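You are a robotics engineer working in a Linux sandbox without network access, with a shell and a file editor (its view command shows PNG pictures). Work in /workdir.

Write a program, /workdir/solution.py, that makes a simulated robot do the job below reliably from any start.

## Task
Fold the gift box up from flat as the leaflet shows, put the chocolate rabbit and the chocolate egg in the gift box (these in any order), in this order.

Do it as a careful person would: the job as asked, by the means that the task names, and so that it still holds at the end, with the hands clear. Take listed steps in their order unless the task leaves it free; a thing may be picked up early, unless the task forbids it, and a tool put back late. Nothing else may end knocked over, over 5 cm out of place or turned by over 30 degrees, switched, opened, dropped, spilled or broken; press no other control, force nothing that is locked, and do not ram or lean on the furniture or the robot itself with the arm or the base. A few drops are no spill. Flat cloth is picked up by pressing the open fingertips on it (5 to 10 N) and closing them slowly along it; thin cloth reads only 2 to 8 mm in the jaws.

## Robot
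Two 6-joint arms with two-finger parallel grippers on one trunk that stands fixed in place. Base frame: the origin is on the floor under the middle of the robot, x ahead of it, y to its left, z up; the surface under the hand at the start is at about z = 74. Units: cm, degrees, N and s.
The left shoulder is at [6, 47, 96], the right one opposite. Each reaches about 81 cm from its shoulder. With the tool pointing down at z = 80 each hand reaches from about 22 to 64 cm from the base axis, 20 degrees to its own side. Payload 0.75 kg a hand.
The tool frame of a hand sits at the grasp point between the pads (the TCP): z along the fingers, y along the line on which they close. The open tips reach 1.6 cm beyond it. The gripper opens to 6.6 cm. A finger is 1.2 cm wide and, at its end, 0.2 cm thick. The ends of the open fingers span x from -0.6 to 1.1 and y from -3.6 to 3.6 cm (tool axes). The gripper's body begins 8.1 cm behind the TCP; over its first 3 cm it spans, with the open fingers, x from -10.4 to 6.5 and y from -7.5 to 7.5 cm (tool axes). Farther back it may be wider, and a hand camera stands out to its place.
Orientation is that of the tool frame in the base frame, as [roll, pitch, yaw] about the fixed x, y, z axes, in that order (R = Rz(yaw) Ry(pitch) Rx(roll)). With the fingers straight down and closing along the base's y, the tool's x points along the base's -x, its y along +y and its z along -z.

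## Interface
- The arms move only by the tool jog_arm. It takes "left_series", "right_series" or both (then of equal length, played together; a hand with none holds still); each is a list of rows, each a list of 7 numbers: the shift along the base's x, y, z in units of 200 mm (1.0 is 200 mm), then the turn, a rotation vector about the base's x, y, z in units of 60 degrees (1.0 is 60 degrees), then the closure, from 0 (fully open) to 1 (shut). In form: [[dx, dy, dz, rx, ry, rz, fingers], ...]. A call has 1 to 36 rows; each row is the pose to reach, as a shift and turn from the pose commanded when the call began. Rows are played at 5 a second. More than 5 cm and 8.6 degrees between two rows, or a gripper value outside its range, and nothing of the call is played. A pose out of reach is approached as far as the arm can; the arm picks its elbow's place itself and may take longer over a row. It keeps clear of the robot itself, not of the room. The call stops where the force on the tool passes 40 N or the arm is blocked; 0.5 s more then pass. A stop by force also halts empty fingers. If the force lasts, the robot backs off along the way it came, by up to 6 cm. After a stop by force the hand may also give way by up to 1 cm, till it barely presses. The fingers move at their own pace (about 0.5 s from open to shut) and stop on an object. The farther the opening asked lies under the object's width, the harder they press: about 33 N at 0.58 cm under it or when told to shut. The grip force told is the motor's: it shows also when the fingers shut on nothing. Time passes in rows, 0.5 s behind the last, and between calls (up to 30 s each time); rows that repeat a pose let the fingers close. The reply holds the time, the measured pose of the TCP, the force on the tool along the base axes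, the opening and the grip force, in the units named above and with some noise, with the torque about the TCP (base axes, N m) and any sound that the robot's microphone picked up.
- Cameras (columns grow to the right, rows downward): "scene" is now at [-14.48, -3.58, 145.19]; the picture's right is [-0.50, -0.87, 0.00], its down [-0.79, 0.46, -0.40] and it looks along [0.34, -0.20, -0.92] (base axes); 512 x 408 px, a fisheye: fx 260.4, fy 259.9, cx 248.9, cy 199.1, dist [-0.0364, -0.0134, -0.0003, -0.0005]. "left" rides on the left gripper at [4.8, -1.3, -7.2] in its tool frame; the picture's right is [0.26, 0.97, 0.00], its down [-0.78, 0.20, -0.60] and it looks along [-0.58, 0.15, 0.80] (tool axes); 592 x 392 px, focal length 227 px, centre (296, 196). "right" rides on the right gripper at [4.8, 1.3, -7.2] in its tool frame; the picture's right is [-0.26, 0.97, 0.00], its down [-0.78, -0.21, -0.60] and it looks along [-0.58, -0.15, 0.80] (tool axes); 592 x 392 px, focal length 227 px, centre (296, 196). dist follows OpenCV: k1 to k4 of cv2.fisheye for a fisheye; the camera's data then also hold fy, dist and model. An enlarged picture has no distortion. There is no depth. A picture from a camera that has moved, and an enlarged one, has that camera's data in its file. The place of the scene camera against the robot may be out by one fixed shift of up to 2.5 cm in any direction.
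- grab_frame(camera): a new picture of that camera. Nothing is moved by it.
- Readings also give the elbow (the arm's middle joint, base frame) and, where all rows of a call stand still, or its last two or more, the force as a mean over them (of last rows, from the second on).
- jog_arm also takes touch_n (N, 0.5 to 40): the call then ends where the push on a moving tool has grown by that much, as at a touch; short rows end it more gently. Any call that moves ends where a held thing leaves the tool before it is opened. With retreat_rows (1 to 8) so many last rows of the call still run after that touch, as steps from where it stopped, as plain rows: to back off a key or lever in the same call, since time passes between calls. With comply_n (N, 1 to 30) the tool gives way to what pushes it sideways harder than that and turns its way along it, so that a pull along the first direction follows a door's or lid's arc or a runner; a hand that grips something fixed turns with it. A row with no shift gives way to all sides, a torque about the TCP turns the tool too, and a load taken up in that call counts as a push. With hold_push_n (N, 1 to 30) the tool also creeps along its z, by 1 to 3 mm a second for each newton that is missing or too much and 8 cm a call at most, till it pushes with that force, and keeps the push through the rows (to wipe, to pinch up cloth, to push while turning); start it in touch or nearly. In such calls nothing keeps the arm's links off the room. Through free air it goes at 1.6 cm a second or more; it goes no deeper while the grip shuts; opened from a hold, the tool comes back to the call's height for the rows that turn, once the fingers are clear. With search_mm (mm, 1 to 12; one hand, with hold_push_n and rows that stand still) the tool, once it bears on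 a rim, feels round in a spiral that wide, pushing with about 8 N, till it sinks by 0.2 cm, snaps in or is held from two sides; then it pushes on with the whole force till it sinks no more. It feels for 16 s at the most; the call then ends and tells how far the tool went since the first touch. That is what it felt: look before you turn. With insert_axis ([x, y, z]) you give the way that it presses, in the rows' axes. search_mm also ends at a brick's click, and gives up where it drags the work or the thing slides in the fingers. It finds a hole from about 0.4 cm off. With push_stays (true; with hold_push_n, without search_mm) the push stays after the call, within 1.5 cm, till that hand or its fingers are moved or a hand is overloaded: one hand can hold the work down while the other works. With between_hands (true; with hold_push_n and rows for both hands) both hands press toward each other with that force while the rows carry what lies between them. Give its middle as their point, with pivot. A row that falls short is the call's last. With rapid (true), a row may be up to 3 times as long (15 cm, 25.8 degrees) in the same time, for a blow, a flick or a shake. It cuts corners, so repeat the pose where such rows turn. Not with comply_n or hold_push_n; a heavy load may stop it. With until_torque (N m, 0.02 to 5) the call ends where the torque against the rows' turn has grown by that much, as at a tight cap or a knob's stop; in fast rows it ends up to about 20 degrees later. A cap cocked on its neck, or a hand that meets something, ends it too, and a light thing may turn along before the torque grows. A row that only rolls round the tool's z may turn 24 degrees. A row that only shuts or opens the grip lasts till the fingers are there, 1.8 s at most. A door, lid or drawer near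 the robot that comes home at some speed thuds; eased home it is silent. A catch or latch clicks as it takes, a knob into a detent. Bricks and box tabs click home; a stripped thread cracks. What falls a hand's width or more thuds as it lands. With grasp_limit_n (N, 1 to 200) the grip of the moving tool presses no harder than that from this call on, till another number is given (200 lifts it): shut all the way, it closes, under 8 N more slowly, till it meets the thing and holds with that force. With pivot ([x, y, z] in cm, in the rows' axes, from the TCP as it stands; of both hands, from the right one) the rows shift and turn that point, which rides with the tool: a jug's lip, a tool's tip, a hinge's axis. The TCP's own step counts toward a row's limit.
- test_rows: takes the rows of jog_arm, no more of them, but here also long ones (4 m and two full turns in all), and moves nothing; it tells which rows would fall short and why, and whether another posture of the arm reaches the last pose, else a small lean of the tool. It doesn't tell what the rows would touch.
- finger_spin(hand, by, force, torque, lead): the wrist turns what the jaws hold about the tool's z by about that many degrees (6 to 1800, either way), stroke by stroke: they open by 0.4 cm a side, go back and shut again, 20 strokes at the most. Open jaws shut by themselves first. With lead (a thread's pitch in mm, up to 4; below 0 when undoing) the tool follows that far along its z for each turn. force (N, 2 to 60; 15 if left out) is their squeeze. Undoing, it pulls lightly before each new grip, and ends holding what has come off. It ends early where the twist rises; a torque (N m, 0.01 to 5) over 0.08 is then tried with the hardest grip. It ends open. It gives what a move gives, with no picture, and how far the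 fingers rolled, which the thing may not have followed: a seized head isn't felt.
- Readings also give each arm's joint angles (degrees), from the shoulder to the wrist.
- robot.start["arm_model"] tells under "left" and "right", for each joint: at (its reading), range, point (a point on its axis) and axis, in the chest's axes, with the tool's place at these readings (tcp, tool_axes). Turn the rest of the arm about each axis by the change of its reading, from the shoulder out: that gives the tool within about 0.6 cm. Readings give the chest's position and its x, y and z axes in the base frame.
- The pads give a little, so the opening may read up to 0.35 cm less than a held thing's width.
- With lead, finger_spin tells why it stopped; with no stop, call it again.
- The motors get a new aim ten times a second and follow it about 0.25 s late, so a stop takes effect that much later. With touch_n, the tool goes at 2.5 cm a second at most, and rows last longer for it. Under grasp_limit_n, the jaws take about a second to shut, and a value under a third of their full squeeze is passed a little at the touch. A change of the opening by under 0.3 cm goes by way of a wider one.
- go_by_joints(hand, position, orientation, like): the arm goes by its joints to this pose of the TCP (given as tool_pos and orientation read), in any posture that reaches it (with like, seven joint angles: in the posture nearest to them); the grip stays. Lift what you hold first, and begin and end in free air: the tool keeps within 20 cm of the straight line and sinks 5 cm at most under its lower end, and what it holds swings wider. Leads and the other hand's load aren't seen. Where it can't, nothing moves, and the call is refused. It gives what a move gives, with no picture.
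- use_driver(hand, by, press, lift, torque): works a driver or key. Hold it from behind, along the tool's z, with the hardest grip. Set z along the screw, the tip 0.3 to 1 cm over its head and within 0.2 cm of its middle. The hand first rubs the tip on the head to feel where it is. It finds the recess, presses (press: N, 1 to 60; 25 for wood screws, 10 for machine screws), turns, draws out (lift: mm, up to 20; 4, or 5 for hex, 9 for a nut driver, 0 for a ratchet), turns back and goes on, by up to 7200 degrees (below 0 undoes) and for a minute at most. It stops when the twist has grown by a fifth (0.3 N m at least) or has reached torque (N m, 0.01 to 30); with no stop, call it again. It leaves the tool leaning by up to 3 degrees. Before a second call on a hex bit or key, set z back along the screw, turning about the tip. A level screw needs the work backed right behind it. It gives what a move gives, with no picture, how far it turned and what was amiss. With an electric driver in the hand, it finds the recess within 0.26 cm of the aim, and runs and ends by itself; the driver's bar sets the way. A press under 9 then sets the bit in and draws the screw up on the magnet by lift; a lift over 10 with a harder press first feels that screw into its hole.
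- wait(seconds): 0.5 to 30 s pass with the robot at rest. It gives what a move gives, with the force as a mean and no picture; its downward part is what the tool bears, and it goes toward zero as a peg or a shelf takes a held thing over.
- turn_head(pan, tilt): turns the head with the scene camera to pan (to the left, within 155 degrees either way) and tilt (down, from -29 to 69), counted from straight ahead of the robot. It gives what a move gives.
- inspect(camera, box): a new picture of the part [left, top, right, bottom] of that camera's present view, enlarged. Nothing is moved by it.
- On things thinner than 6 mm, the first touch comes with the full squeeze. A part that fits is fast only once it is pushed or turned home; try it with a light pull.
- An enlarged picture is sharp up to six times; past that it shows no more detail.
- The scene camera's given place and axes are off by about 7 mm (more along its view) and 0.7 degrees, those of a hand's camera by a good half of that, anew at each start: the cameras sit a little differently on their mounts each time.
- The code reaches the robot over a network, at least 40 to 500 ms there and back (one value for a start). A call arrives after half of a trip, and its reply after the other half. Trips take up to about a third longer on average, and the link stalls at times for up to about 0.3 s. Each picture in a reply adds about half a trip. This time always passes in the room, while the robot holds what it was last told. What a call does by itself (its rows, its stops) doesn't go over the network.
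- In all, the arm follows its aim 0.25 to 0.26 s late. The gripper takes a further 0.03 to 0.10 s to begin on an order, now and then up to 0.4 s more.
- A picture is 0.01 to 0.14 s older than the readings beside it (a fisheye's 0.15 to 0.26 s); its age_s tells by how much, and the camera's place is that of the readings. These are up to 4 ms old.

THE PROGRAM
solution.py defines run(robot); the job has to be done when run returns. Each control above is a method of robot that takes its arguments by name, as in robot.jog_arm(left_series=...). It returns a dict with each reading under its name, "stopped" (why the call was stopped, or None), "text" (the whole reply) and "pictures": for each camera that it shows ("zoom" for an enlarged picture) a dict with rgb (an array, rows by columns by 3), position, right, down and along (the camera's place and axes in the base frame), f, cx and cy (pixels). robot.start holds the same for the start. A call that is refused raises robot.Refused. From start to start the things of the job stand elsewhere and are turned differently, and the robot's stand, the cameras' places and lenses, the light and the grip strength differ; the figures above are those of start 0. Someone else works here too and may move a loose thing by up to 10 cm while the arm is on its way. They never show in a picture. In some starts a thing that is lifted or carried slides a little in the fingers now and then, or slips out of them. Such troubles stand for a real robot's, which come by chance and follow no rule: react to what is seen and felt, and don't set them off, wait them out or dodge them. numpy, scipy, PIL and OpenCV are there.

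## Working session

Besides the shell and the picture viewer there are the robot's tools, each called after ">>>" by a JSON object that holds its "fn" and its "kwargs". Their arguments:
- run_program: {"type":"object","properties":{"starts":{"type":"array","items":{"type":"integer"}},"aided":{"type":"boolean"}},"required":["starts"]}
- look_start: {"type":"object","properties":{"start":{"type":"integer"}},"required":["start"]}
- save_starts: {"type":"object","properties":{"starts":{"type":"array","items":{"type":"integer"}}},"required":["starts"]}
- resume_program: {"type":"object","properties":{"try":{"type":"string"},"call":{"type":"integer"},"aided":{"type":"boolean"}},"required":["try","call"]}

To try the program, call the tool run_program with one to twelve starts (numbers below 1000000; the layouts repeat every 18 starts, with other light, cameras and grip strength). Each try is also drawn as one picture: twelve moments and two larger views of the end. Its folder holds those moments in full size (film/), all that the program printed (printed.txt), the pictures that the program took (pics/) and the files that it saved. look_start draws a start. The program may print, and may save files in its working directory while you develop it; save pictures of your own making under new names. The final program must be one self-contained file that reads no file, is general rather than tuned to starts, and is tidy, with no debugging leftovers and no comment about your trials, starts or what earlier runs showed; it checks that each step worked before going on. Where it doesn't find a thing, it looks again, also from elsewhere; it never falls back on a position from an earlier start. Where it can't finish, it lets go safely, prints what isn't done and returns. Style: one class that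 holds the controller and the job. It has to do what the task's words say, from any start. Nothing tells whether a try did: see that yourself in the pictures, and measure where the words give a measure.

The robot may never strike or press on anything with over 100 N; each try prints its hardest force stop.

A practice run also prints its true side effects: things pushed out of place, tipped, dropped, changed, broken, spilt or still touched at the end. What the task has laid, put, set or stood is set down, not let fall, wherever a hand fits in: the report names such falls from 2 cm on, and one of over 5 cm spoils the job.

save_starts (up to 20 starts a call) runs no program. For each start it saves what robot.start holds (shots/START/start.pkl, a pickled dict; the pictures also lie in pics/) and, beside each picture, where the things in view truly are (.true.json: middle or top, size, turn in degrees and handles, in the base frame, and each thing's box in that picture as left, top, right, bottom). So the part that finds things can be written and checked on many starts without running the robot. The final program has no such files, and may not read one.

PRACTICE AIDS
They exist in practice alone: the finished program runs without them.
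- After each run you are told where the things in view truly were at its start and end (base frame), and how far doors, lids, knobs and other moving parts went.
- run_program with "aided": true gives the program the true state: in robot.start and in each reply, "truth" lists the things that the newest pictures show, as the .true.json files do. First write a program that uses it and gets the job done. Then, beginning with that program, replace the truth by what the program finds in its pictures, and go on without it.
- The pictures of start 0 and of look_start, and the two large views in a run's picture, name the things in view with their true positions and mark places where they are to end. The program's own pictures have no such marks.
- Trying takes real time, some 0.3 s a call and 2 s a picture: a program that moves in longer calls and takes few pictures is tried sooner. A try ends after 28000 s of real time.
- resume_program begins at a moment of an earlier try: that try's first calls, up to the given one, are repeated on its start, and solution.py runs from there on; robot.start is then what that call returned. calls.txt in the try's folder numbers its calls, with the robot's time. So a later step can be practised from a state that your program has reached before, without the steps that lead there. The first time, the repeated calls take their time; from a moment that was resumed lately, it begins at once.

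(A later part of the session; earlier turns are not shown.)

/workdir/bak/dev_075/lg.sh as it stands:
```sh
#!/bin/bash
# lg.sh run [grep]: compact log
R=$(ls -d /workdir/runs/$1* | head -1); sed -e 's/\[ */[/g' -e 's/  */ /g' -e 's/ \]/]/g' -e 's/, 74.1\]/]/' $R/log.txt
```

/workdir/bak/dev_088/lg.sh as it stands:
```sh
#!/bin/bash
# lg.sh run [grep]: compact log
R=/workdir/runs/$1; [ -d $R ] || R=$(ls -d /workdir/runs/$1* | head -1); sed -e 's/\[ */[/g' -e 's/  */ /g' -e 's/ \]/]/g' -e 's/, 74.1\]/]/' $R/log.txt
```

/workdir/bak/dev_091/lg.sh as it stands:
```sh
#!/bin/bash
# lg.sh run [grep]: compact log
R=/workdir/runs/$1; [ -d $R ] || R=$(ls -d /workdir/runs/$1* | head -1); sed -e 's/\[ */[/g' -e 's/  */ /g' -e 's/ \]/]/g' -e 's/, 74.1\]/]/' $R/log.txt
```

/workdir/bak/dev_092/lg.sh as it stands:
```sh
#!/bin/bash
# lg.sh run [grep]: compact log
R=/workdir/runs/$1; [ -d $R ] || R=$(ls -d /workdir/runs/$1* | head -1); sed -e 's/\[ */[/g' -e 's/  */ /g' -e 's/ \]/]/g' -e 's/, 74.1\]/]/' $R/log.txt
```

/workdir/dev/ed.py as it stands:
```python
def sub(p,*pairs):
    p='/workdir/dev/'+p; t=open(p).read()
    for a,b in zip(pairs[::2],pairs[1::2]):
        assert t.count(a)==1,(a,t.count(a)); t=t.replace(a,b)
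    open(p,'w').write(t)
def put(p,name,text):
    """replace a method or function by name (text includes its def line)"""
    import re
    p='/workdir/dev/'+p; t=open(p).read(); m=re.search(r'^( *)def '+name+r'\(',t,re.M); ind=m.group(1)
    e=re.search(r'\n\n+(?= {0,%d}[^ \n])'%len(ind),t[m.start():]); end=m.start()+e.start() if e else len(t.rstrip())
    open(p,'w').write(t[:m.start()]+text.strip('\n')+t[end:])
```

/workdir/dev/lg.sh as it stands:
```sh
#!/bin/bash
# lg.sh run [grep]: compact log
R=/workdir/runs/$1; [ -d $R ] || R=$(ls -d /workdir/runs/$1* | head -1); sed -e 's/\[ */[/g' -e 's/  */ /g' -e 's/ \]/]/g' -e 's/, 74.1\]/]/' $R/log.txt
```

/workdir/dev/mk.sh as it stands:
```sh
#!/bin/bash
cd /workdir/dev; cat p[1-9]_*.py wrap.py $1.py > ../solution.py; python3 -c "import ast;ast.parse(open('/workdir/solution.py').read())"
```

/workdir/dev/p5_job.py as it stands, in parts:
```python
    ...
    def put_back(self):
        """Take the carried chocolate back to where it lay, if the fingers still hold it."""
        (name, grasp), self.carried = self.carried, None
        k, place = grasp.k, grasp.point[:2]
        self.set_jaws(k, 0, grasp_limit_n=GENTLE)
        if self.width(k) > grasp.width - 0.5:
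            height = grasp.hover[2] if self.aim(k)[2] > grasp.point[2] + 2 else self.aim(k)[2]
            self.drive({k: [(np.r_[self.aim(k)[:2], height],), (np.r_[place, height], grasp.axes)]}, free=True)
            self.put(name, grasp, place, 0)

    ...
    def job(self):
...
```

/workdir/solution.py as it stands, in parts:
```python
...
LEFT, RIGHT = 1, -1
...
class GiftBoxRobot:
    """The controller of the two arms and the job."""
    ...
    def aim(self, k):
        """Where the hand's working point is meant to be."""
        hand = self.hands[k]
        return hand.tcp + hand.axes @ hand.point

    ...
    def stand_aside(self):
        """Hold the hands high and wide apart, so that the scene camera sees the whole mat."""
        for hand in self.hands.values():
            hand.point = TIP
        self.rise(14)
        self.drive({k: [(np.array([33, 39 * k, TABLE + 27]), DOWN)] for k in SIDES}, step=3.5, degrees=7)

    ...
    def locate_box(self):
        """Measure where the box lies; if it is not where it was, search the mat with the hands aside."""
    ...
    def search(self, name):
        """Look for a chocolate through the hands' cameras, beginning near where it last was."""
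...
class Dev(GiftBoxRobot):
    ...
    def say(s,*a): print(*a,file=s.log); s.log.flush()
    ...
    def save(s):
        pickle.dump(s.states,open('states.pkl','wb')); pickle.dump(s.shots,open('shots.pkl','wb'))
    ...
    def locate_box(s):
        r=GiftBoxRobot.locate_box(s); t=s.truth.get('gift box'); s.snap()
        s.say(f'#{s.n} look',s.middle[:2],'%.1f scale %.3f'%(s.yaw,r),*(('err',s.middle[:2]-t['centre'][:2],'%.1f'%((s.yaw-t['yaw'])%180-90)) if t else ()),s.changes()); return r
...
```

```bash
cd /workdir/dev; python3 - <<'E'
from ed import *
sub('p5_job.py',"height = grasp.hover[2] if self.aim(k)[2] > grasp.point[2] + 2 else self.aim(k)[2]",
"height = self.aim(k)[2] if np.linalg.norm(self.aim(k)[:2] - place) < 2 else grasp.hover[2]")
E
cat > e27.py <<'E'
class Inj(Dev):
    hits=0
    def carry(s,name,grasp,place):
        Dev.carry(s,name,grasp,place)
        key=(name,bool(s.clicks[RIGHT] and s.folds['end',RIGHT]>60))
        s.done_inj=getattr(s,'done_inj',set())
        if key not in s.done_inj:
            s.done_inj.add(key); s.say('== INJECT',key); raise RuntimeError('injected')
    def find_all(s):
        Dev.find_all(s)
        s.say('== blind box search'); m=s.middle
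        s.stand_aside(); r=s.search(s.sight_box,np.array([40,25])); s.say('   ->',r,s.middle-m); s.locate_box()
def run(robot):
    s=Inj(robot)
    try: s.job()
    finally: s.save()
E
./mk.sh e27; cat > final.sh <<'E'
#!/bin/bash
cd /workdir/dev; (cat p[1-9]_*.py; printf '\n\ndef run(robot):\n    GiftBoxRobot(robot).job()\n') > ../solution.py
python3 -c "import ast;ast.parse(open('/workdir/solution.py').read())"; awk 'length>120{print FILENAME": "FNR" too long"}' ../solution.py; wc -l ../solution.py
E
chmod +x final.sh
```

```text
(no output)
```

>>> {"fn": "run_program", "kwargs": {"starts": [1,12,14], "aided": true}}

```text
start 1: the program ran to its end; ended at 1218 s after 743 calls; force stops 0; side effects: none; picture: runs/108_start1/film.png
truly, at the start (base frame, cm): gift box middle [39.6, 1.8, 74.1], turned 60.0 degrees; chocolate rabbit middle [37.4, 25.4, 77.9], turned 37.0 degrees; gift box inside top [39.2, 2.0, 74.3], turned 60.0 degrees; chocolate egg middle [33.3, -31.7, 75.5], turned 71.0 degrees; gift box left wall top middle [32.3, -10.7, 74.1], turned to 0.0 degrees (shut 90.0, open 0.0); gift box left inner wall middle [31.0, -13.0, 74.1], turned to 0.0 degrees (shut 90.0, open 0.0); gift box left outer wall middle [33.7, -8.3, 74.1], turned to 0.0 degrees (shut 90.0, open 0.0); gift box left front ear middle [41.0, -12.5, 74.1], turned to 0.0 degrees (shut 90.0, open 0.0); gift box back wall middle [32.2, 6.1, 74.1], turned to 0.0 degrees (shut 90.0, open 0.0); gift box right back ear middle [38.2, 16.2, 74.1], turned to 0.0 degrees (shut 90.0, open 0.0); gift box left back ear middle [26.4, -4.1, 74.1], turned to 0.0 degrees (shut 90.0, open 0.0); gift box right outer wall middle [45.5, 12.0, 74.1], turned to 0.0 degrees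 (shut 90.0, open 0.0); gift box right wall top middle [46.9, 14.4, 74.1], turned to 0.0 degrees (shut 90.0, open 0.0); gift box front wall middle [47.0, -2.5, 74.1], turned to 0.0 degrees (shut 90.0, open 0.0); gift box right inner wall middle [48.2, 16.7, 74.1], turned to 0.0 degrees (shut 90.0, open 0.0); gift box right front ear middle [52.7, 7.7, 74.1], turned to 0.0 degrees (shut 90.0, open 0.0)
truly, at the end (base frame, cm): gift box middle [36.9, 0.4, 74.1], turned 90.0 degrees; chocolate rabbit middle [37.0, 4.7, 78.2], turned 1.0 degrees; gift box inside top [36.5, 0.4, 74.3], turned 90.0 degrees; chocolate egg middle [36.5, -3.1, 75.8], turned 90.0 degrees; gift box left wall top middle [37.0, -8.6, 78.9], turned to 91.3 degrees (shut 90.0, open 0.0); gift box right wall top middle [36.9, 9.4, 78.9], turned to 92.7 degrees (shut 90.0, open 0.0); gift box left outer wall middle [37.0, -9.0, 76.6], turned to 89.4 degrees (shut 90.0, open 0.0); gift box left back ear middle [33.4, -8.6, 76.6], turned to 89.5 degrees (shut 90.0, open 0.0); gift box right outer wall middle [36.9, 9.7, 76.6], turned to 89.4 degrees (shut 90.0, open 0.0); gift box left inner wall middle [37.0, -8.3, 76.6], turned to 87.8 degrees (shut 90.0, open 0.0); gift box right inner wall middle [36.9, 9.0, 76.6], turned to 86.5 degrees (shut 90.0, open 0.0)
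truly, parts that move: gift box left wall top turns from 90 (shut) to 0 (open) degrees: 0 at the start, 0 to 155.9 on the way, 91.3 at the end; gift box left inner wall turns from 90 (shut) to 0 (open) degrees: 0 at the start, -1.4 to 108.2 on the way, 87.8 at the end; gift box left outer wall turns from 90 (shut) to 0 (open) degrees: 0 at the start, -0.1 to 90.5 on the way, 89.4 at the end; gift box left front ear turns from 90 (shut) to 0 (open) degrees: 0 at the start, -42 to 163.1 on the way, 89.5 at the end; gift box back wall turns from 90 (shut) to 0 (open) degrees: 0 at the start, 0 to 147.6 on the way, 87.1 at the end; gift box right back ear turns from 90 (shut) to 0 (open) degrees: 0 at the start, -32.1 to 161.6 on the way, 89.5 at the end; gift box left back ear turns from 90 (shut) to 0 (open) degrees: 0 at the start, -32.1 to 163.4 on the way, 89.5 at the end; gift box right outer wall turns from 90 (shut) to 0 (open) degrees: 0 at the start, -0.1 to 90.6 on the way, 89.4 at the end
trying again: injected
trying again: injected
trying again: injected
Done: the box is folded and latched, and both chocolates are in it.

start 12: the program ran to its end; ended at 1377 s after 813 calls; force stops 0; side effects: none; picture: runs/108_start12/film.png
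truly, at the start (base frame, cm): gift box middle [31.0, -7.8, 74.1], turned 45.0 degrees; chocolate rabbit middle [37.8, 23.1, 77.9], turned -14.0 degrees; gift box inside top [30.8, -7.6, 74.3], turned 45.0 degrees; chocolate egg middle [22.0, -33.0, 75.5], turned -137.0 degrees; gift box right back ear middle [33.4, 6.4, 74.1], turned to 0.0 degrees (shut 90.0, open 0.0); gift box right wall top middle [41.3, 2.4, 74.1], turned to 0.0 degrees (shut 90.0, open 0.0); gift box right outer wall middle [39.4, 0.5, 74.1], turned to 0.0 degrees (shut 90.0, open 0.0); gift box right inner wall middle [43.2, 4.3, 74.1], turned to 0.0 degrees (shut 90.0, open 0.0); gift box left front ear middle [28.7, -22.1, 74.1], turned to 0.0 degrees (shut 90.0, open 0.0); gift box front wall middle [37.1, -13.9, 74.1], turned to 0.0 degrees (shut 90.0, open 0.0); leaflet middle [58.1, 6.2, 87.3], turned -82.0 degrees; gift box back wall middle [25.0, -1.8, 74.1], turned to 0.0 degrees (shut 90.0, open 0.0); gift box right front ear middle [45.3, -5.6, 74.1], turned to 0.0 degrees (shut 90.0, open 0.0); gift box left outer wall middle [22.7, -16.1, 74.1], turned to 0.0 degrees (shut 90.0, open 0.0); gift box left inner wall middle [18.9, -20.0, 74.1], turned to 0.0 degrees (shut 90.0, open 0.0); glue stick middle [66.8, -53.5, 78.8], turned -70.0 degrees
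truly, at the end (base frame, cm): gift box middle [36.5, 1.7, 74.1], turned 90.0 degrees; chocolate rabbit middle [36.5, 6.0, 78.2], turned -1.0 degrees; gift box inside top [36.1, 1.7, 74.3], turned 90.0 degrees; chocolate egg middle [36.3, -2.1, 75.8], turned -89.0 degrees; gift box right wall top middle [36.4, 10.8, 78.9], turned to 91.9 degrees (shut 90.0, open 0.0); gift box right outer wall middle [36.4, 11.1, 76.6], turned to 89.4 degrees (shut 90.0, open 0.0); gift box right back ear middle [32.8, 10.7, 76.6], turned to 89.5 degrees (shut 90.0, open 0.0); gift box left wall top middle [36.5, -7.3, 79.0], turned to 88.6 degrees (shut 90.0, open 0.0); gift box right inner wall middle [36.4, 10.4, 76.6], turned to 87.2 degrees (shut 90.0, open 0.0); gift box left outer wall middle [36.5, -7.6, 76.6], turned to 89.4 degrees (shut 90.0, open 0.0); gift box left back ear middle [32.9, -7.3, 76.6], turned to 89.5 degrees (shut 90.0, open 0.0); gift box left inner wall middle [36.5, -6.9, 76.6], turned to 90.5 degrees (shut 90.0, open 0.0); glue stick middle [66.8, -53.5, 78.8], turned -70.0 degrees
truly, parts that move: gift box right back ear turns from 90 (shut) to 0 (open) degrees: 0 at the start, -28.5 to 162.4 on the way, 89.5 at the end; gift box right wall top turns from 90 (shut) to 0 (open) degrees: 0 at the start, 0 to 154.3 on the way, 91.9 at the end; gift box right outer wall turns from 90 (shut) to 0 (open) degrees: 0 at the start, -0.1 to 90.7 on the way, 89.4 at the end; gift box right inner wall turns from 90 (shut) to 0 (open) degrees: 0 at the start, 0 to 107.8 on the way, 87.2 at the end; gift box left front ear turns from 90 (shut) to 0 (open) degrees: 0 at the start, -38.6 to 168.4 on the way, 89.5 at the end; gift box front wall turns from 90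 (shut) to 0 (open) degrees: 0 at the start, 0 to 149.2 on the way, 86.6 at the end; gift box back wall turns from 90 (shut) to 0 (open) degrees: 0 at the start, 0 to 146.8 on the way, 86.2 at the end; gift box right front ear turns from 90 (shut) to 0 (open) degrees: 0 at the start, -38.6 to 168.1 on the way, 89.5 at the end
trying again: injected
trying again: injected
trying again: injected
trying again: injected
Done: the box is folded and latched, and both chocolates are in it.

start 14: the program ran to its end; ended at 1216 s after 744 calls; force stops 0; side effects: none; picture: runs/108_start14/film.png
truly, at the start (base frame, cm): gift box middle [43.8, -4.4, 74.1], turned 83.0 degrees; chocolate rabbit middle [27.4, 16.7, 77.9], turned 79.0 degrees; gift box inside top [43.4, -4.4, 74.3], turned 83.0 degrees; chocolate egg middle [37.5, -36.8, 75.5], turned -167.0 degrees; gift box left inner wall middle [41.6, -21.5, 74.1], turned to 0.0 degrees (shut 90.0, open 0.0); gift box left back ear middle [34.0, -14.9, 74.1], turned to 0.0 degrees (shut 90.0, open 0.0); gift box left wall top middle [42.0, -18.8, 74.1], turned to 0.0 degrees (shut 90.0, open 0.0); gift box left outer wall middle [42.3, -16.1, 74.1], turned to 0.0 degrees (shut 90.0, open 0.0); gift box right back ear middle [37.0, 8.2, 74.1], turned to 0.0 degrees (shut 90.0, open 0.0); gift box left front ear middle [50.7, -17.1, 74.1], turned to 0.0 degrees (shut 90.0, open 0.0); gift box back wall middle [35.3, -3.3, 74.1], turned to 0.0 degrees (shut 90.0, open 0.0); gift box right outer wall middle [45.3, 7.2, 74.1], turned to 0.0 degrees (shut 90.0, open 0.0); gift box right wall top middle [45.7, 9.9, 74.1], turned to 0.0 degrees (shut 90.0, open 0.0); gift box right inner wall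 middle [46.0, 12.6, 74.1], turned to 0.0 degrees (shut 90.0, open 0.0); gift box front wall middle [52.3, -5.5, 74.1], turned to 0.0 degrees (shut 90.0, open 0.0); gift box right front ear middle [53.7, 6.1, 74.1], turned to 0.0 degrees (shut 90.0, open 0.0)
truly, at the end (base frame, cm): gift box middle [36.3, 0.8, 74.1], turned 88.0 degrees; chocolate rabbit middle [36.9, 4.6, 78.2], turned -16.0 degrees; gift box inside top [35.9, 0.8, 74.3], turned 88.0 degrees; chocolate egg middle [35.9, -2.7, 75.8], turned -90.0 degrees; gift box left wall top middle [36.0, -8.3, 79.0], turned to 89.2 degrees (shut 90.0, open 0.0); gift box right wall top middle [36.6, 9.8, 78.9], turned to 93.8 degrees (shut 90.0, open 0.0); gift box left outer wall middle [35.9, -8.6, 76.6], turned to 89.4 degrees (shut 90.0, open 0.0); gift box right outer wall middle [36.6, 10.1, 76.6], turned to 89.4 degrees (shut 90.0, open 0.0); gift box right back ear middle [33.0, 9.9, 76.6], turned to 89.5 degrees (shut 90.0, open 0.0); gift box left back ear middle [32.4, -8.1, 76.6], turned to 89.5 degrees (shut 90.0, open 0.0); gift box left inner wall middle [36.0, -7.9, 76.6], turned to 90.0 degrees (shut 90.0, open 0.0); gift box right inner wall middle [36.6, 9.4, 76.6], turned to 85.4 degrees (shut 90.0, open 0.0)
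truly, parts that move: gift box left inner wall turns from 90 (shut) to 0 (open) degrees: 0 at the start, -4.5 to 107.8 on the way, 90 at the end; gift box left back ear turns from 90 (shut) to 0 (open) degrees: 0 at the start, -47.6 to 163.1 on the way, 89.5 at the end; gift box left wall top turns from 90 (shut) to 0 (open) degrees: 0 at the start, 0 to 156.4 on the way, 89.2 at the end; gift box left outer wall turns from 90 (shut) to 0 (open) degrees: 0 at the start, -0.1 to 90.5 on the way, 89.4 at the end; gift box right back ear turns from 90 (shut) to 0 (open) degrees: 0 at the start, -47.6 to 162.5 on the way, 89.5 at the end; gift box left front ear turns from 90 (shut) to 0 (open) degrees: 0 at the start, -45.6 to 165.7 on the way, 89.5 at the end; gift box back wall turns from 90 (shut) to 0 (open) degrees: 0 at the start, 0 to 151.4 on the way, 87 at the end; gift box right outer wall turns from 90 (shut) to 0 (open) degrees: 0 at the start, -0.1 to 90.6 on the way, 89.4 at the end
trying again: injected
trying again: injected
trying again: injected
Done: the box is folded and latched, and both chocolates are in it.
```

```bash
cd /workdir; for s in 1 12 14; do dev/lg.sh 108_start$s | grep -A1 -E "blind box" | cut -c1-120; dev/lg.sh 108_start$s | grep -E "^ ->|STOP|ERR|gap" | cut -c1-120; done; rm -rf bak/dev_108; cp -r dev bak/dev_108; dev/final.sh; python3 -m pyflakes solution.py 2>&1 | head
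```

```text
== blind box search
#35 l[-24. 28.9 26.7] e[0.4 0.3 -0.3] F8 w6.6 r[-14.7 39. 26.9] e[-0. 0.2 -0.1] F12 w6.6
 -> 1.0432157092958358 [-0.5 -1.4 0.]
ERR park injected
 STOP stopped in row 5 (left hand): the held thing left the tool; the commanded pose is now the measured one
ERR stow injected
ERR stow injected
== blind box search
#38 l[-31.4 35.1 26.7] e[0. -0.1 -0.3] F2 w6.6 r[-23.2 20.4 27.1] e[-0. -0.1 0.1] F11 w6.6
 -> 0.9979373959890641 [0.7 0.1 0.]
ERR park injected
ERR park injected
 gap -0.1
 STOP stopped in row 6 (right hand): the held thing left the tool; the commanded pose is now the measured one
ERR stow injected
ERR stow injected
== blind box search
#34 l[-16.4 41.5 26.7] e[0.2 -0. -0.3] F9 w6.6 r[6.5 35.7 27.2] e[0.1 -0. 0.2] F12 w6.6
 -> 1.0829736424992795 [-0.2 -3.1 0.]
ERR park injected
 STOP stopped in row 2 (right hand): the held thing left the tool; the commanded pose is now the measured one
 STOP stopped in row 7 (right hand): the held thing left the tool; the commanded pose is now the measured one
ERR stow injected
ERR stow injected
1529 ../solution.py
python3.13: No module named pyflakes
```

View /workdir/runs/108_start12/film.png

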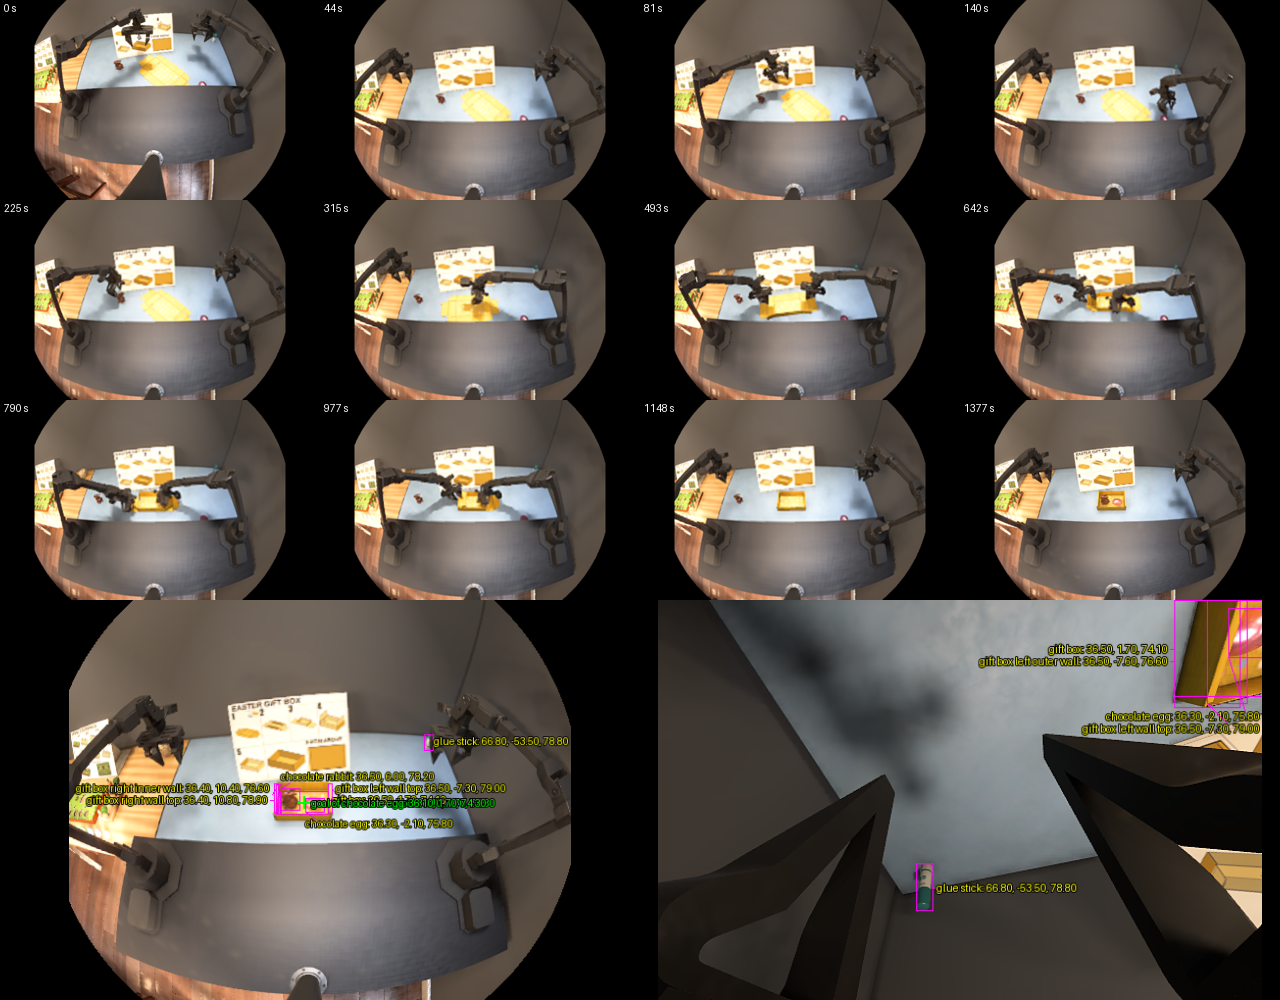

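```bash
cd /workdir; cat > dev/unused.py <<'E'
import ast,re,collections
src=open('/workdir/solution.py').read(); tree=ast.parse(src)
words=collections.Counter(re.findall(r'[A-Za-z_]\w*',src))
for n in ast.walk(tree):
    if isinstance(n,(ast.FunctionDef,ast.ClassDef)) and words[n.name]<2: print('unused def',n.name)
for n in tree.body:
    if isinstance(n,ast.Assign):
        for t in ast.walk(n.targets[0]):
            if isinstance(t,ast.Name) and words[t.id]<2: print('unused const',t.id)
    if isinstance(n,(ast.Import,ast.ImportFrom)):
        for a in n.names:
            if words[a.asname or a.name]<2: print('unused import',a.name)
for f in ast.walk(tree):
    if isinstance(f,ast.FunctionDef):
        st={x.id for x in ast.walk(f) if isinstance(x,ast.Name) and isinstance(x.ctx,ast.Store)}|{a.arg for a in f.args.args}
        ld={x.id for x in ast.walk(f) if isinstance(x,ast.Name) and isinstance(x.ctx,ast.Load)}
        u=st-ld-{'_','self'}
        if u: print(f.name,u)
E
python3 dev/unused.py; grep -nE "truth|open\(|pickle|start [0-9]|trial" solution.py; tail -8 solution.py; cp solution.py bak/final_v1.py
```

```text
unused def run
unused def __init__
342:    def misfit(trial):
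344:        for shade, corners in panels(trial):
357:                trials = [{name: a, ("flap", name[1]): b} for a in ends for b in range(0, most + 1, 5)]
359:                trials = [{name: a} for a in (range(0, 36) if folds[name] < 36 else range(36, 95, 2))]
361:                trials = [{name: a} for a in range(-45, 31 if folds[name] < 45 else 121, 15)]
362:            folds = min(({**folds, **trial} for trial in trials), key=misfit)
            except RuntimeError as trouble:
                print(f"Could not {steps[0][0]}: {trouble}.")
                self.back_off()
        print(f"Not done: {'; '.join(what for what, _ in steps)}.")


def run(robot):
    GiftBoxRobot(robot).job()
```

>>> {"fn": "run_program", "kwargs": {"starts": [216,217,218,219,220,221,222,223,224,225,226,227]}}

```text
start 216: the program ran to its end; ended at 1227 s after 629 calls; force stops 0; side effects: none; picture: runs/109_start216/film.png
truly, at the start (base frame, cm): gift box middle [39.7, -4.1, 74.1], turned -96.0 degrees; chocolate rabbit middle [58.6, 19.6, 77.9], turned 77.0 degrees; gift box inside top [40.1, -4.1, 74.3], turned -96.0 degrees; chocolate egg middle [34.7, -43.0, 75.5], turned 110.0 degrees; gift box right inner wall middle [37.8, -21.1, 74.1], turned to 0.0 degrees (shut 90.0, open 0.0); boxwood ball middle [39.5, 88.0, 78.6], turned -90.0 degrees; gift box right wall top middle [38.1, -18.5, 74.1], turned to 0.0 degrees (shut 90.0, open 0.0); boxwood ball middle [44.7, 88.0, 78.6], turned -90.0 degrees; gift box right outer wall middle [38.4, -15.7, 74.1], turned to 0.0 degrees (shut 90.0, open 0.0); gift box right front ear middle [30.0, -14.8, 74.1], turned to 0.0 degrees (shut 90.0, open 0.0); wooden egg middle [30.3, 85.0, 76.4], turned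 -90.0 degrees; boxwood ball middle [49.9, 88.0, 78.6], turned -90.0 degrees; gift box right back ear middle [46.8, -16.6, 74.1], turned to 0.0 degrees (shut 90.0, open 0.0); boxwood ball middle [55.1, 88.0, 78.6], turned -90.0 degrees; wooden carrot middle [39.5, 94.0, 78.5], turned -90.0 degrees; wooden egg middle [30.3, 92.0, 76.4], turned -90.0 degrees
truly, at the end (base frame, cm): gift box middle [35.5, 1.3, 74.1], turned -90.0 degrees; chocolate rabbit middle [35.4, 5.1, 78.2], turned -2.0 degrees; gift box inside top [35.9, 1.3, 74.3], turned -90.0 degrees; chocolate egg middle [35.5, -3.2, 75.8], turned 92.0 degrees; gift box left wall top middle [35.5, 10.3, 78.9], turned to 94.4 degrees (shut 90.0, open 0.0); gift box left outer wall middle [35.5, 10.6, 76.6], turned to 89.4 degrees (shut 90.0, open 0.0); gift box left front ear middle [31.9, 10.3, 76.6], turned to 89.5 degrees (shut 90.0, open 0.0); gift box left inner wall middle [35.5, 9.9, 76.5], turned to 84.8 degrees (shut 90.0, open 0.0); gift box right wall top middle [35.4, -7.8, 78.9], turned to 93.3 degrees (shut 90.0, open 0.0); gift box right outer wall middle [35.4, -8.1, 76.6], turned to 89.4 degrees (shut 90.0, open 0.0); gift box right front ear middle [31.9, -7.7, 76.6], turned to 89.5 degrees (shut 90.0, open 0.0); gift box right inner wall middle [35.4, -7.4, 76.6], turned to 85.9 degrees (shut 90.0, open 0.0)
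truly, parts that move: gift box right inner wall turns from 90 (shut) to 0 (open) degrees: 0 at the start, 0 to 108.9 on the way, 85.9 at the end; gift box right wall top turns from 90 (shut) to 0 (open) degrees: 0 at the start, 0 to 149.2 on the way, 93.3 at the end; gift box right outer wall turns from 90 (shut) to 0 (open) degrees: 0 at the start, -0.1 to 90.6 on the way, 89.4 at the end; gift box right front ear turns from 90 (shut) to 0 (open) degrees: 0 at the start, -28.8 to 161.6 on the way, 89.5 at the end; gift box right back ear turns from 90 (shut) to 0 (open) degrees: 0 at the start, -59.3 to 164.9 on the way, 89.5 at the end; gift box left inner wall turns from 90 (shut) to 0 (open) degrees: 0 at the start, -0.4 to 108.3 on the way, 84.8 at the end; gift box left wall top turns from 90 (shut) to 0 (open) degrees: 0 at the start, 0 to 153.3 on the way, 94.4 at the end; gift box left front ear turns from 90 (shut) to 0 (open) degrees: 0 at the start, -28.8 to 164.8 on the way, 89.5 at the end
Done: the box is folded and latched, and both chocolates are in it.

start 217: the program ran to its end; ended at 1103 s after 652 calls; force stops 0; side effects: none; picture: runs/109_start217/film.png
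truly, at the start (base frame, cm): gift box middle [39.6, 1.8, 74.1], turned 60.0 degrees; chocolate rabbit middle [37.4, 25.4, 77.9], turned 37.0 degrees; gift box inside top [39.2, 2.0, 74.3], turned 60.0 degrees; chocolate egg middle [33.3, -31.7, 75.5], turned 71.0 degrees; gift box right back ear middle [38.2, 16.1, 74.1], turned to 0.0 degrees (shut 90.0, open 0.0); gift box right outer wall middle [45.5, 12.0, 74.1], turned to 0.0 degrees (shut 90.0, open 0.0); gift box right wall top middle [46.9, 14.3, 74.1], turned to 0.0 degrees (shut 90.0, open 0.0); gift box right inner wall middle [48.2, 16.7, 74.1], turned to 0.0 degrees (shut 90.0, open 0.0); gift box back wall middle [32.2, 6.1, 74.1], turned to 0.0 degrees (shut 90.0, open 0.0); gift box left inner wall middle [31.0, -13.0, 74.1], turned to 0.0 degrees (shut 90.0, open 0.0); gift box left wall top middle [32.3, -10.7, 74.1], turned to 0.0 degrees (shut 90.0, open 0.0); gift box left outer wall middle [33.7, -8.4, 74.1], turned to 0.0 degrees (shut 90.0, open 0.0); gift box right front ear middle [52.7, 7.7, 74.1], turned to 0.0 degrees (shut 90.0, open 0.0); gift box left front ear middle [41.0, -12.5, 74.1], turned to 0.0 degrees (shut 90.0, open 0.0); gift box left back ear middle [26.4, -4.1, 74.1], turned to 0.0 degrees (shut 90.0, open 0.0); gift box front wall middle [47.0, -2.5, 74.1], turned to 0.0 degrees (shut 90.0, open 0.0)
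truly, at the end (base frame, cm): gift box middle [36.4, 0.6, 74.1], turned 90.0 degrees; chocolate rabbit middle [36.7, 4.8, 78.2], turned 3.0 degrees; gift box inside top [36.0, 0.5, 74.3], turned 90.0 degrees; chocolate egg middle [36.1, -3.0, 75.8], turned 90.0 degrees; gift box right wall top middle [36.3, 9.6, 78.9], turned to 92.1 degrees (shut 90.0, open 0.0); gift box left wall top middle [36.5, -8.5, 78.9], turned to 93.4 degrees (shut 90.0, open 0.0); gift box right outer wall middle [36.3, 9.9, 76.6], turned to 89.4 degrees (shut 90.0, open 0.0); gift box right back ear middle [32.7, 9.5, 76.6], turned to 89.5 degrees (shut 90.0, open 0.0); gift box right inner wall middle [36.3, 9.2, 76.6], turned to 87.0 degrees (shut 90.0, open 0.0); gift box left outer wall middle [36.5, -8.8, 76.6], turned to 89.4 degrees (shut 90.0, open 0.0); gift box left back ear middle [32.9, -8.5, 76.6], turned to 89.5 degrees (shut 90.0, open 0.0); gift box left inner wall middle [36.4, -8.1, 76.6], turned to 85.7 degrees (shut 90.0, open 0.0)
truly, parts that move: gift box right back ear turns from 90 (shut) to 0 (open) degrees: 0 at the start, -27.4 to 162.4 on the way, 89.5 at the end; gift box right outer wall turns from 90 (shut) to 0 (open) degrees: 0 at the start, -0.1 to 90.6 on the way, 89.4 at the end; gift box right wall top turns from 90 (shut) to 0 (open) degrees: 0 at the start, 0 to 153.6 on the way, 92.1 at the end; gift box right inner wall turns from 90 (shut) to 0 (open) degrees: 0 at the start, -2 to 109.9 on the way, 87 at the end; gift box back wall turns from 90 (shut) to 0 (open) degrees: 0 at the start, 0 to 145.9 on the way, 86.6 at the end; gift box left inner wall turns from 90 (shut) to 0 (open) degrees: 0 at the start, -1.3 to 108.2 on the way, 85.7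 at the end; gift box left wall top turns from 90 (shut) to 0 (open) degrees: 0 at the start, 0 to 157.5 on the way, 93.4 at the end; gift box left outer wall turns from 90 (shut) to 0 (open) degrees: 0 at the start, -0.1 to 90.5 on the way, 89.4 at the end
Done: the box is folded and latched, and both chocolates are in it.

start 218: the program ran to its end; ended at 1010 s after 624 calls; force stops 0; side effects: none; picture: runs/109_start218/film.png
truly, at the start (base frame, cm): gift box middle [33.8, 4.2, 74.1], turned 114.0 degrees; chocolate rabbit middle [46.3, 24.8, 77.9], turned -32.0 degrees; gift box inside top [33.4, 4.0, 74.3], turned 114.0 degrees; chocolate egg middle [31.7, -37.2, 75.5], turned -151.0 degrees; gift box right front ear middle [36.7, 18.3, 74.1], turned to 0.0 degrees (shut 90.0, open 0.0); gift box right wall top middle [27.9, 17.4, 74.1], turned to 0.0 degrees (shut 90.0, open 0.0); gift box right outer wall middle [29.0, 14.9, 74.1], turned to 0.0 degrees (shut 90.0, open 0.0); gift box right inner wall middle [26.8, 19.8, 74.1], turned to 0.0 degrees (shut 90.0, open 0.0); gift box left back ear middle [30.9, -10.0, 74.1], turned to 0.0 degrees (shut 90.0, open 0.0); gift box front wall middle [41.6, 7.7, 74.1], turned to 0.0 degrees (shut 90.0, open 0.0); gift box back wall middle [26.0, 0.6, 74.1], turned to 0.0 degrees (shut 90.0, open 0.0); gift box left outer wall middle [38.6, -6.6, 74.1], turned to 0.0 degrees (shut 90.0, open 0.0); gift box right back ear middle [21.3, 11.3, 74.1], turned to 0.0 degrees (shut 90.0, open 0.0); gift box left wall top middle [39.8, -9.1, 74.1], turned to 0.0 degrees (shut 90.0, open 0.0); gift box left inner wall middle [40.9, -11.5, 74.1], turned to 0.0 degrees (shut 90.0, open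 0.0); gift box left front ear middle [46.3, -3.0, 74.1], turned to 0.0 degrees (shut 90.0, open 0.0)
truly, at the end (base frame, cm): gift box middle [36.2, 1.0, 74.1], turned 89.0 degrees; chocolate rabbit middle [36.9, 6.0, 78.2], turned 0.0 degrees; gift box inside top [35.8, 1.0, 74.3], turned 89.0 degrees; chocolate egg middle [35.9, -2.2, 75.8], turned -91.0 degrees; gift box right wall top middle [36.4, 10.0, 78.9], turned to 94.5 degrees (shut 90.0, open 0.0); gift box left wall top middle [36.0, -8.1, 78.9], turned to 91.0 degrees (shut 90.0, open 0.0); gift box right outer wall middle [36.4, 10.3, 76.6], turned to 89.4 degrees (shut 90.0, open 0.0); gift box right inner wall middle [36.4, 9.6, 76.5], turned to 84.6 degrees (shut 90.0, open 0.0); gift box left outer wall middle [35.9, -8.4, 76.6], turned to 89.4 degrees (shut 90.0, open 0.0); gift box left inner wall middle [36.0, -7.7, 76.6], turned to 88.2 degrees (shut 90.0, open 0.0)
truly, parts that move: gift box right front ear turns from 90 (shut) to 0 (open) degrees: 0 at the start, -39.2 to 166.3 on the way, 89.5 at the end; gift box right wall top turns from 90 (shut) to 0 (open) degrees: 0 at the start, 0 to 151.7 on the way, 94.5 at the end; gift box right outer wall turns from 90 (shut) to 0 (open) degrees: 0 at the start, -0.1 to 90.9 on the way, 89.4 at the end; gift box right inner wall turns from 90 (shut) to 0 (open) degrees: 0 at the start, 0 to 110.2 on the way, 84.6 at the end; gift box left back ear turns from 90 (shut) to 0 (open) degrees: 0 at the start, -43.8 to 161 on the way, 89.5 at the end; gift box front wall turns from 90 (shut) to 0 (open) degrees: 0 at the start, 0 to 149.3 on the way, 86.5 at the end; gift box back wall turns from 90 (shut) to 0 (open) degrees: 0 at the start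, 0 to 150.4 on the way, 88 at the end; gift box left outer wall turns from 90 (shut) to 0 (open) degrees: 0 at the start, -0.2 to 90.5 on the way, 89.4 at the end
Done: the box is folded and latched, and both chocolates are in it.

start 219: the program ran to its end; ended at 1145 s after 628 calls; force stops 0; side effects: none; picture: runs/109_start219/film.png
truly, at the start (base frame, cm): gift box middle [45.9, 3.8, 74.1], turned -70.0 degrees; chocolate rabbit middle [54.0, 38.2, 77.9], turned -67.0 degrees; gift box inside top [46.2, 3.9, 74.3], turned -70.0 degrees; chocolate egg middle [36.2, -21.5, 75.5], turned -137.0 degrees; gift box right front ear middle [42.0, -10.1, 74.1], turned to 0.0 degrees (shut 90.0, open 0.0); gift box front wall middle [37.8, 0.8, 74.1], turned to 0.0 degrees (shut 90.0, open 0.0); gift box left wall top middle [40.9, 17.4, 74.1], turned to 0.0 degrees (shut 90.0, open 0.0); gift box left inner wall middle [39.9, 19.9, 74.1], turned to 0.0 degrees (shut 90.0, open 0.0); gift box left outer wall middle [41.8, 14.8, 74.1], turned to 0.0 degrees (shut 90.0, open 0.0); gift box left front ear middle [33.9, 11.8, 74.1], turned to 0.0 degrees (shut 90.0, open 0.0); gift box right outer wall middle [49.9, -7.2, 74.1], turned to 0.0 degrees (shut 90.0, open 0.0); gift box left back ear middle [49.7, 17.7, 74.1], turned to 0.0 degrees (shut 90.0, open 0.0); gift box right wall top middle [50.9, -9.8, 74.1], turned to 0.0 degrees (shut 90.0, open 0.0); gift box right inner wall middle [51.8, -12.3, 74.1], turned to 0.0 degrees (shut 90.0, open 0.0); gift box back wall middle [53.9, 6.8, 74.1], turned to 0.0 degrees (shut 90.0, open 0.0); gift box right back ear middle [57.8, -4.3, 74.1], turned to 0.0 degrees (shut 90.0, open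 0.0)
truly, at the end (base frame, cm): gift box middle [36.6, 1.2, 74.1], turned -89.0 degrees; chocolate rabbit middle [36.1, 5.2, 78.2], turned 2.0 degrees; gift box inside top [37.0, 1.2, 74.3], turned -89.0 degrees; chocolate egg middle [37.1, -2.9, 75.8], turned -87.0 degrees; gift box left wall top middle [36.4, 10.2, 78.9], turned to 90.7 degrees (shut 90.0, open 0.0); gift box left outer wall middle [36.4, 10.5, 76.6], turned to 89.4 degrees (shut 90.0, open 0.0); gift box left front ear middle [32.8, 10.1, 76.6], turned to 89.5 degrees (shut 90.0, open 0.0); gift box left inner wall middle [36.4, 9.8, 76.6], turned to 88.4 degrees (shut 90.0, open 0.0); gift box right wall top middle [36.8, -7.8, 78.9], turned to 94.4 degrees (shut 90.0, open 0.0); gift box right outer wall middle [36.8, -8.2, 76.6], turned to 89.4 degrees (shut 90.0, open 0.0); gift box right front ear middle [33.2, -7.9, 76.6], turned to 89.5 degrees (shut 90.0, open 0.0); gift box right inner wall middle [36.8, -7.5, 76.5], turned to 85.9 degrees (shut 90.0, open 0.0)
truly, parts that move: gift box right front ear turns from 90 (shut) to 0 (open) degrees: 0 at the start, -20.9 to 161 on the way, 89.5 at the end; gift box front wall turns from 90 (shut) to 0 (open) degrees: 0 at the start, 0 to 143.5 on the way, 86.1 at the end; gift box left wall top turns from 90 (shut) to 0 (open) degrees: 0 at the start, 0 to 155.9 on the way, 90.7 at the end; gift box left inner wall turns from 90 (shut) to 0 (open) degrees: 0 at the start, -2.6 to 109.8 on the way, 88.4 at the end; gift box left outer wall turns from 90 (shut) to 0 (open) degrees: 0 at the start, -0.1 to 90.5 on the way, 89.4 at the end; gift box left front ear turns from 90 (shut) to 0 (open) degrees: 0 at the start, -20.9 to 161.2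 on the way, 89.5 at the end; gift box right outer wall turns from 90 (shut) to 0 (open) degrees: 0 at the start, -0.4 to 90.7 on the way, 89.4 at the end; gift box left back ear turns from 90 (shut) to 0 (open) degrees: 0 at the start, -32 to 163 on the way, 89.5 at the end
Done: the box is folded and latched, and both chocolates are in it.

start 220: the program ran to its end; ended at 1143 s after 652 calls; force stops 0; side effects: none; picture: runs/109_start220/film.png
truly, at the start (base frame, cm): gift box middle [32.4, -12.6, 74.1], turned -84.0 degrees; chocolate rabbit middle [29.6, 19.2, 77.9], turned 104.0 degrees; gift box inside top [32.8, -12.6, 74.3], turned -84.0 degrees; chocolate egg middle [32.9, -35.3, 75.5], turned -23.0 degrees; gift box left wall top middle [30.8, 1.8, 74.1], turned to 0.0 degrees (shut 90.0, open 0.0); gift box left inner wall middle [30.5, 4.5, 74.1], turned to 0.0 degrees (shut 90.0, open 0.0); gift box left back ear middle [39.5, -0.1, 74.1], turned to 0.0 degrees (shut 90.0, open 0.0); gift box left outer wall middle [31.1, -0.9, 74.1], turned to 0.0 degrees (shut 90.0, open 0.0); leaflet middle [57.3, -1.2, 87.3], turned -92.0 degrees; gift box left front ear middle [22.7, -1.9, 74.1], turned to 0.0 degrees (shut 90.0, open 0.0); gift box back wall middle [40.9, -11.7, 74.1], turned to -0.0 degrees (shut 90.0, open 0.0); gift box front wall middle [23.9, -13.6, 74.1], turned to 0.0 degrees (shut 90.0, open 0.0); gift box right inner wall middle [34.3, -29.7, 74.1], turned to 0.0 degrees (shut 90.0, open 0.0); gift box right wall top middle [34.0, -27.0, 74.1], turned to 0.0 degrees (shut 90.0, open 0.0); gift box right outer wall middle [33.7, -24.3, 74.1], turned to 0.0 degrees (shut 90.0, open 0.0); gift box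 right back ear middle [42.1, -23.3, 74.1], turned to 0.0 degrees (shut 90.0, open 0.0)
truly, at the end (base frame, cm): gift box middle [36.4, 1.1, 74.1], turned -89.0 degrees; chocolate rabbit middle [36.3, 5.8, 78.2], turned 179.0 degrees; gift box inside top [36.8, 1.1, 74.3], turned -89.0 degrees; chocolate egg middle [36.9, -3.7, 75.8], turned -86.0 degrees; gift box left wall top middle [36.2, 10.1, 78.9], turned to 92.8 degrees (shut 90.0, open 0.0); gift box left outer wall middle [36.2, 10.4, 76.6], turned to 89.4 degrees (shut 90.0, open 0.0); gift box left front ear middle [32.6, 10.0, 76.6], turned to 89.5 degrees (shut 90.0, open 0.0); gift box left inner wall middle [36.2, 9.7, 76.6], turned to 86.3 degrees (shut 90.0, open 0.0); gift box right wall top middle [36.5, -7.9, 78.9], turned to 93.8 degrees (shut 90.0, open 0.0); gift box right outer wall middle [36.5, -8.3, 76.6], turned to 89.4 degrees (shut 90.0, open 0.0); gift box right front ear middle [32.9, -8.0, 76.6], turned to 89.5 degrees (shut 90.0, open 0.0); gift box right inner wall middle [36.5, -7.6, 76.6], turned to 85.4 degrees (shut 90.0, open 0.0)
truly, parts that move: gift box left wall top turns from 90 (shut) to 0 (open) degrees: 0 at the start, 0 to 151.9 on the way, 92.8 at the end; gift box left inner wall turns from 90 (shut) to 0 (open) degrees: 0 at the start, -0.3 to 108.5 on the way, 86.3 at the end; gift box left back ear turns from 90 (shut) to 0 (open) degrees: 0 at the start, -41.6 to 160.6 on the way, 89.5 at the end; gift box left outer wall turns from 90 (shut) to 0 (open) degrees: 0 at the start, -0.1 to 90.6 on the way, 89.4 at the end; gift box left front ear turns from 90 (shut) to 0 (open) degrees: 0 at the start, -27.7 to 165.6 on the way, 89.5 at the end; gift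 box back wall turns from 90 (shut) to 0 (open) degrees: -0 at the start, -0 to 149.9 on the way, 86.7 at the end; gift box front wall turns from 90 (shut) to 0 (open) degrees: 0 at the start, 0 to 146 on the way, 86.5 at the end; gift box right inner wall turns from 90 (shut) to 0 (open) degrees: 0 at the start, 0 to 110.2 on the way, 85.4 at the end
Done: the box is folded and latched, and both chocolates are in it.

start 221: the program ran to its end; ended at 1078 s after 650 calls; force stops 0; side effects: none; picture: runs/109_start221/film.png
truly, at the start (base frame, cm): gift box middle [41.2, -9.0, 74.1], turned 87.0 degrees; chocolate rabbit middle [46.2, 23.3, 77.9], turned 114.0 degrees; gift box inside top [40.8, -9.0, 74.3], turned 87.0 degrees; chocolate egg middle [31.0, -27.6, 75.5], turned 93.0 degrees; gift box right back ear middle [33.4, 3.2, 74.1], turned to 0.0 degrees (shut 90.0, open 0.0); gift box right inner wall middle [42.1, 8.2, 74.1], turned to 0.0 degrees (shut 90.0, open 0.0); gift box right wall top middle [41.9, 5.5, 74.1], turned to 0.0 degrees (shut 90.0, open 0.0); gift box left back ear middle [32.1, -20.2, 74.1], turned to 0.0 degrees (shut 90.0, open 0.0); gift box right outer wall middle [41.8, 2.8, 74.1], turned to 0.0 degrees (shut 90.0, open 0.0); gift box left wall top middle [40.4, -23.4, 74.1], turned to 0.0 degrees (shut 90.0, open 0.0); gift box left inner wall middle [40.2, -26.1, 74.1], turned to 0.0 degrees (shut 90.0, open 0.0); gift box left outer wall middle [40.5, -20.7, 74.1], turned to 0.0 degrees (shut 90.0, open 0.0); gift box left front ear middle [48.9, -21.1, 74.1], turned to 0.0 degrees (shut 90.0, open 0.0); gift box back wall middle [32.6, -8.5, 74.1], turned to 0.0 degrees (shut 90.0, open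 0.0); gift box right front ear middle [50.2, 2.2, 74.1], turned to 0.0 degrees (shut 90.0, open 0.0); gift box front wall middle [49.7, -9.4, 74.1], turned to 0.0 degrees (shut 90.0, open 0.0)
truly, at the end (base frame, cm): gift box middle [37.2, 1.5, 74.1], turned 90.0 degrees; chocolate rabbit middle [36.7, 5.0, 78.2], turned 178.0 degrees; gift box inside top [36.8, 1.5, 74.3], turned 90.0 degrees; chocolate egg middle [37.2, -3.0, 75.8], turned 92.0 degrees; gift box right wall top middle [37.3, 10.5, 78.9], turned to 94.9 degrees (shut 90.0, open 0.0); gift box right outer wall middle [37.3, 10.9, 76.6], turned to 89.4 degrees (shut 90.0, open 0.0); gift box right inner wall middle [37.3, 10.1, 76.5], turned to 84.2 degrees (shut 90.0, open 0.0); gift box left wall top middle [37.1, -7.5, 78.9], turned to 94.7 degrees (shut 90.0, open 0.0); gift box left outer wall middle [37.1, -7.9, 76.6], turned to 89.4 degrees (shut 90.0, open 0.0); gift box left inner wall middle [37.1, -7.1, 76.5], turned to 84.4 degrees (shut 90.0, open 0.0); gift box back wall middle [30.9, 1.5, 76.6], turned to 87.0 degrees (shut 90.0, open 0.0)
truly, parts that move: gift box right back ear turns from 90 (shut) to 0 (open) degrees: 0 at the start, -28.4 to 162.6 on the way, 89.5 at the end; gift box right inner wall turns from 90 (shut) to 0 (open) degrees: 0 at the start, -3.5 to 108.9 on the way, 84.2 at the end; gift box right wall top turns from 90 (shut) to 0 (open) degrees: 0 at the start, 0 to 155 on the way, 94.9 at the end; gift box left back ear turns from 90 (shut) to 0 (open) degrees: 0 at the start, -28.4 to 162.2 on the way, 89.5 at the end; gift box right outer wall turns from 90 (shut) to 0 (open) degrees: 0 at the start, -0.1 to 90.5 on the way, 89.4 at the end; gift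 box left wall top turns from 90 (shut) to 0 (open) degrees: 0 at the start, 0 to 151.5 on the way, 94.7 at the end; gift box left inner wall turns from 90 (shut) to 0 (open) degrees: 0 at the start, 0 to 109.4 on the way, 84.4 at the end; gift box left outer wall turns from 90 (shut) to 0 (open) degrees: 0 at the start, -0.2 to 90.6 on the way, 89.4 at the end
Done: the box is folded and latched, and both chocolates are in it.

start 222: the program ran to its end; ended at 1071 s after 611 calls; force stops 0; side effects: none; picture: runs/109_start222/film.png
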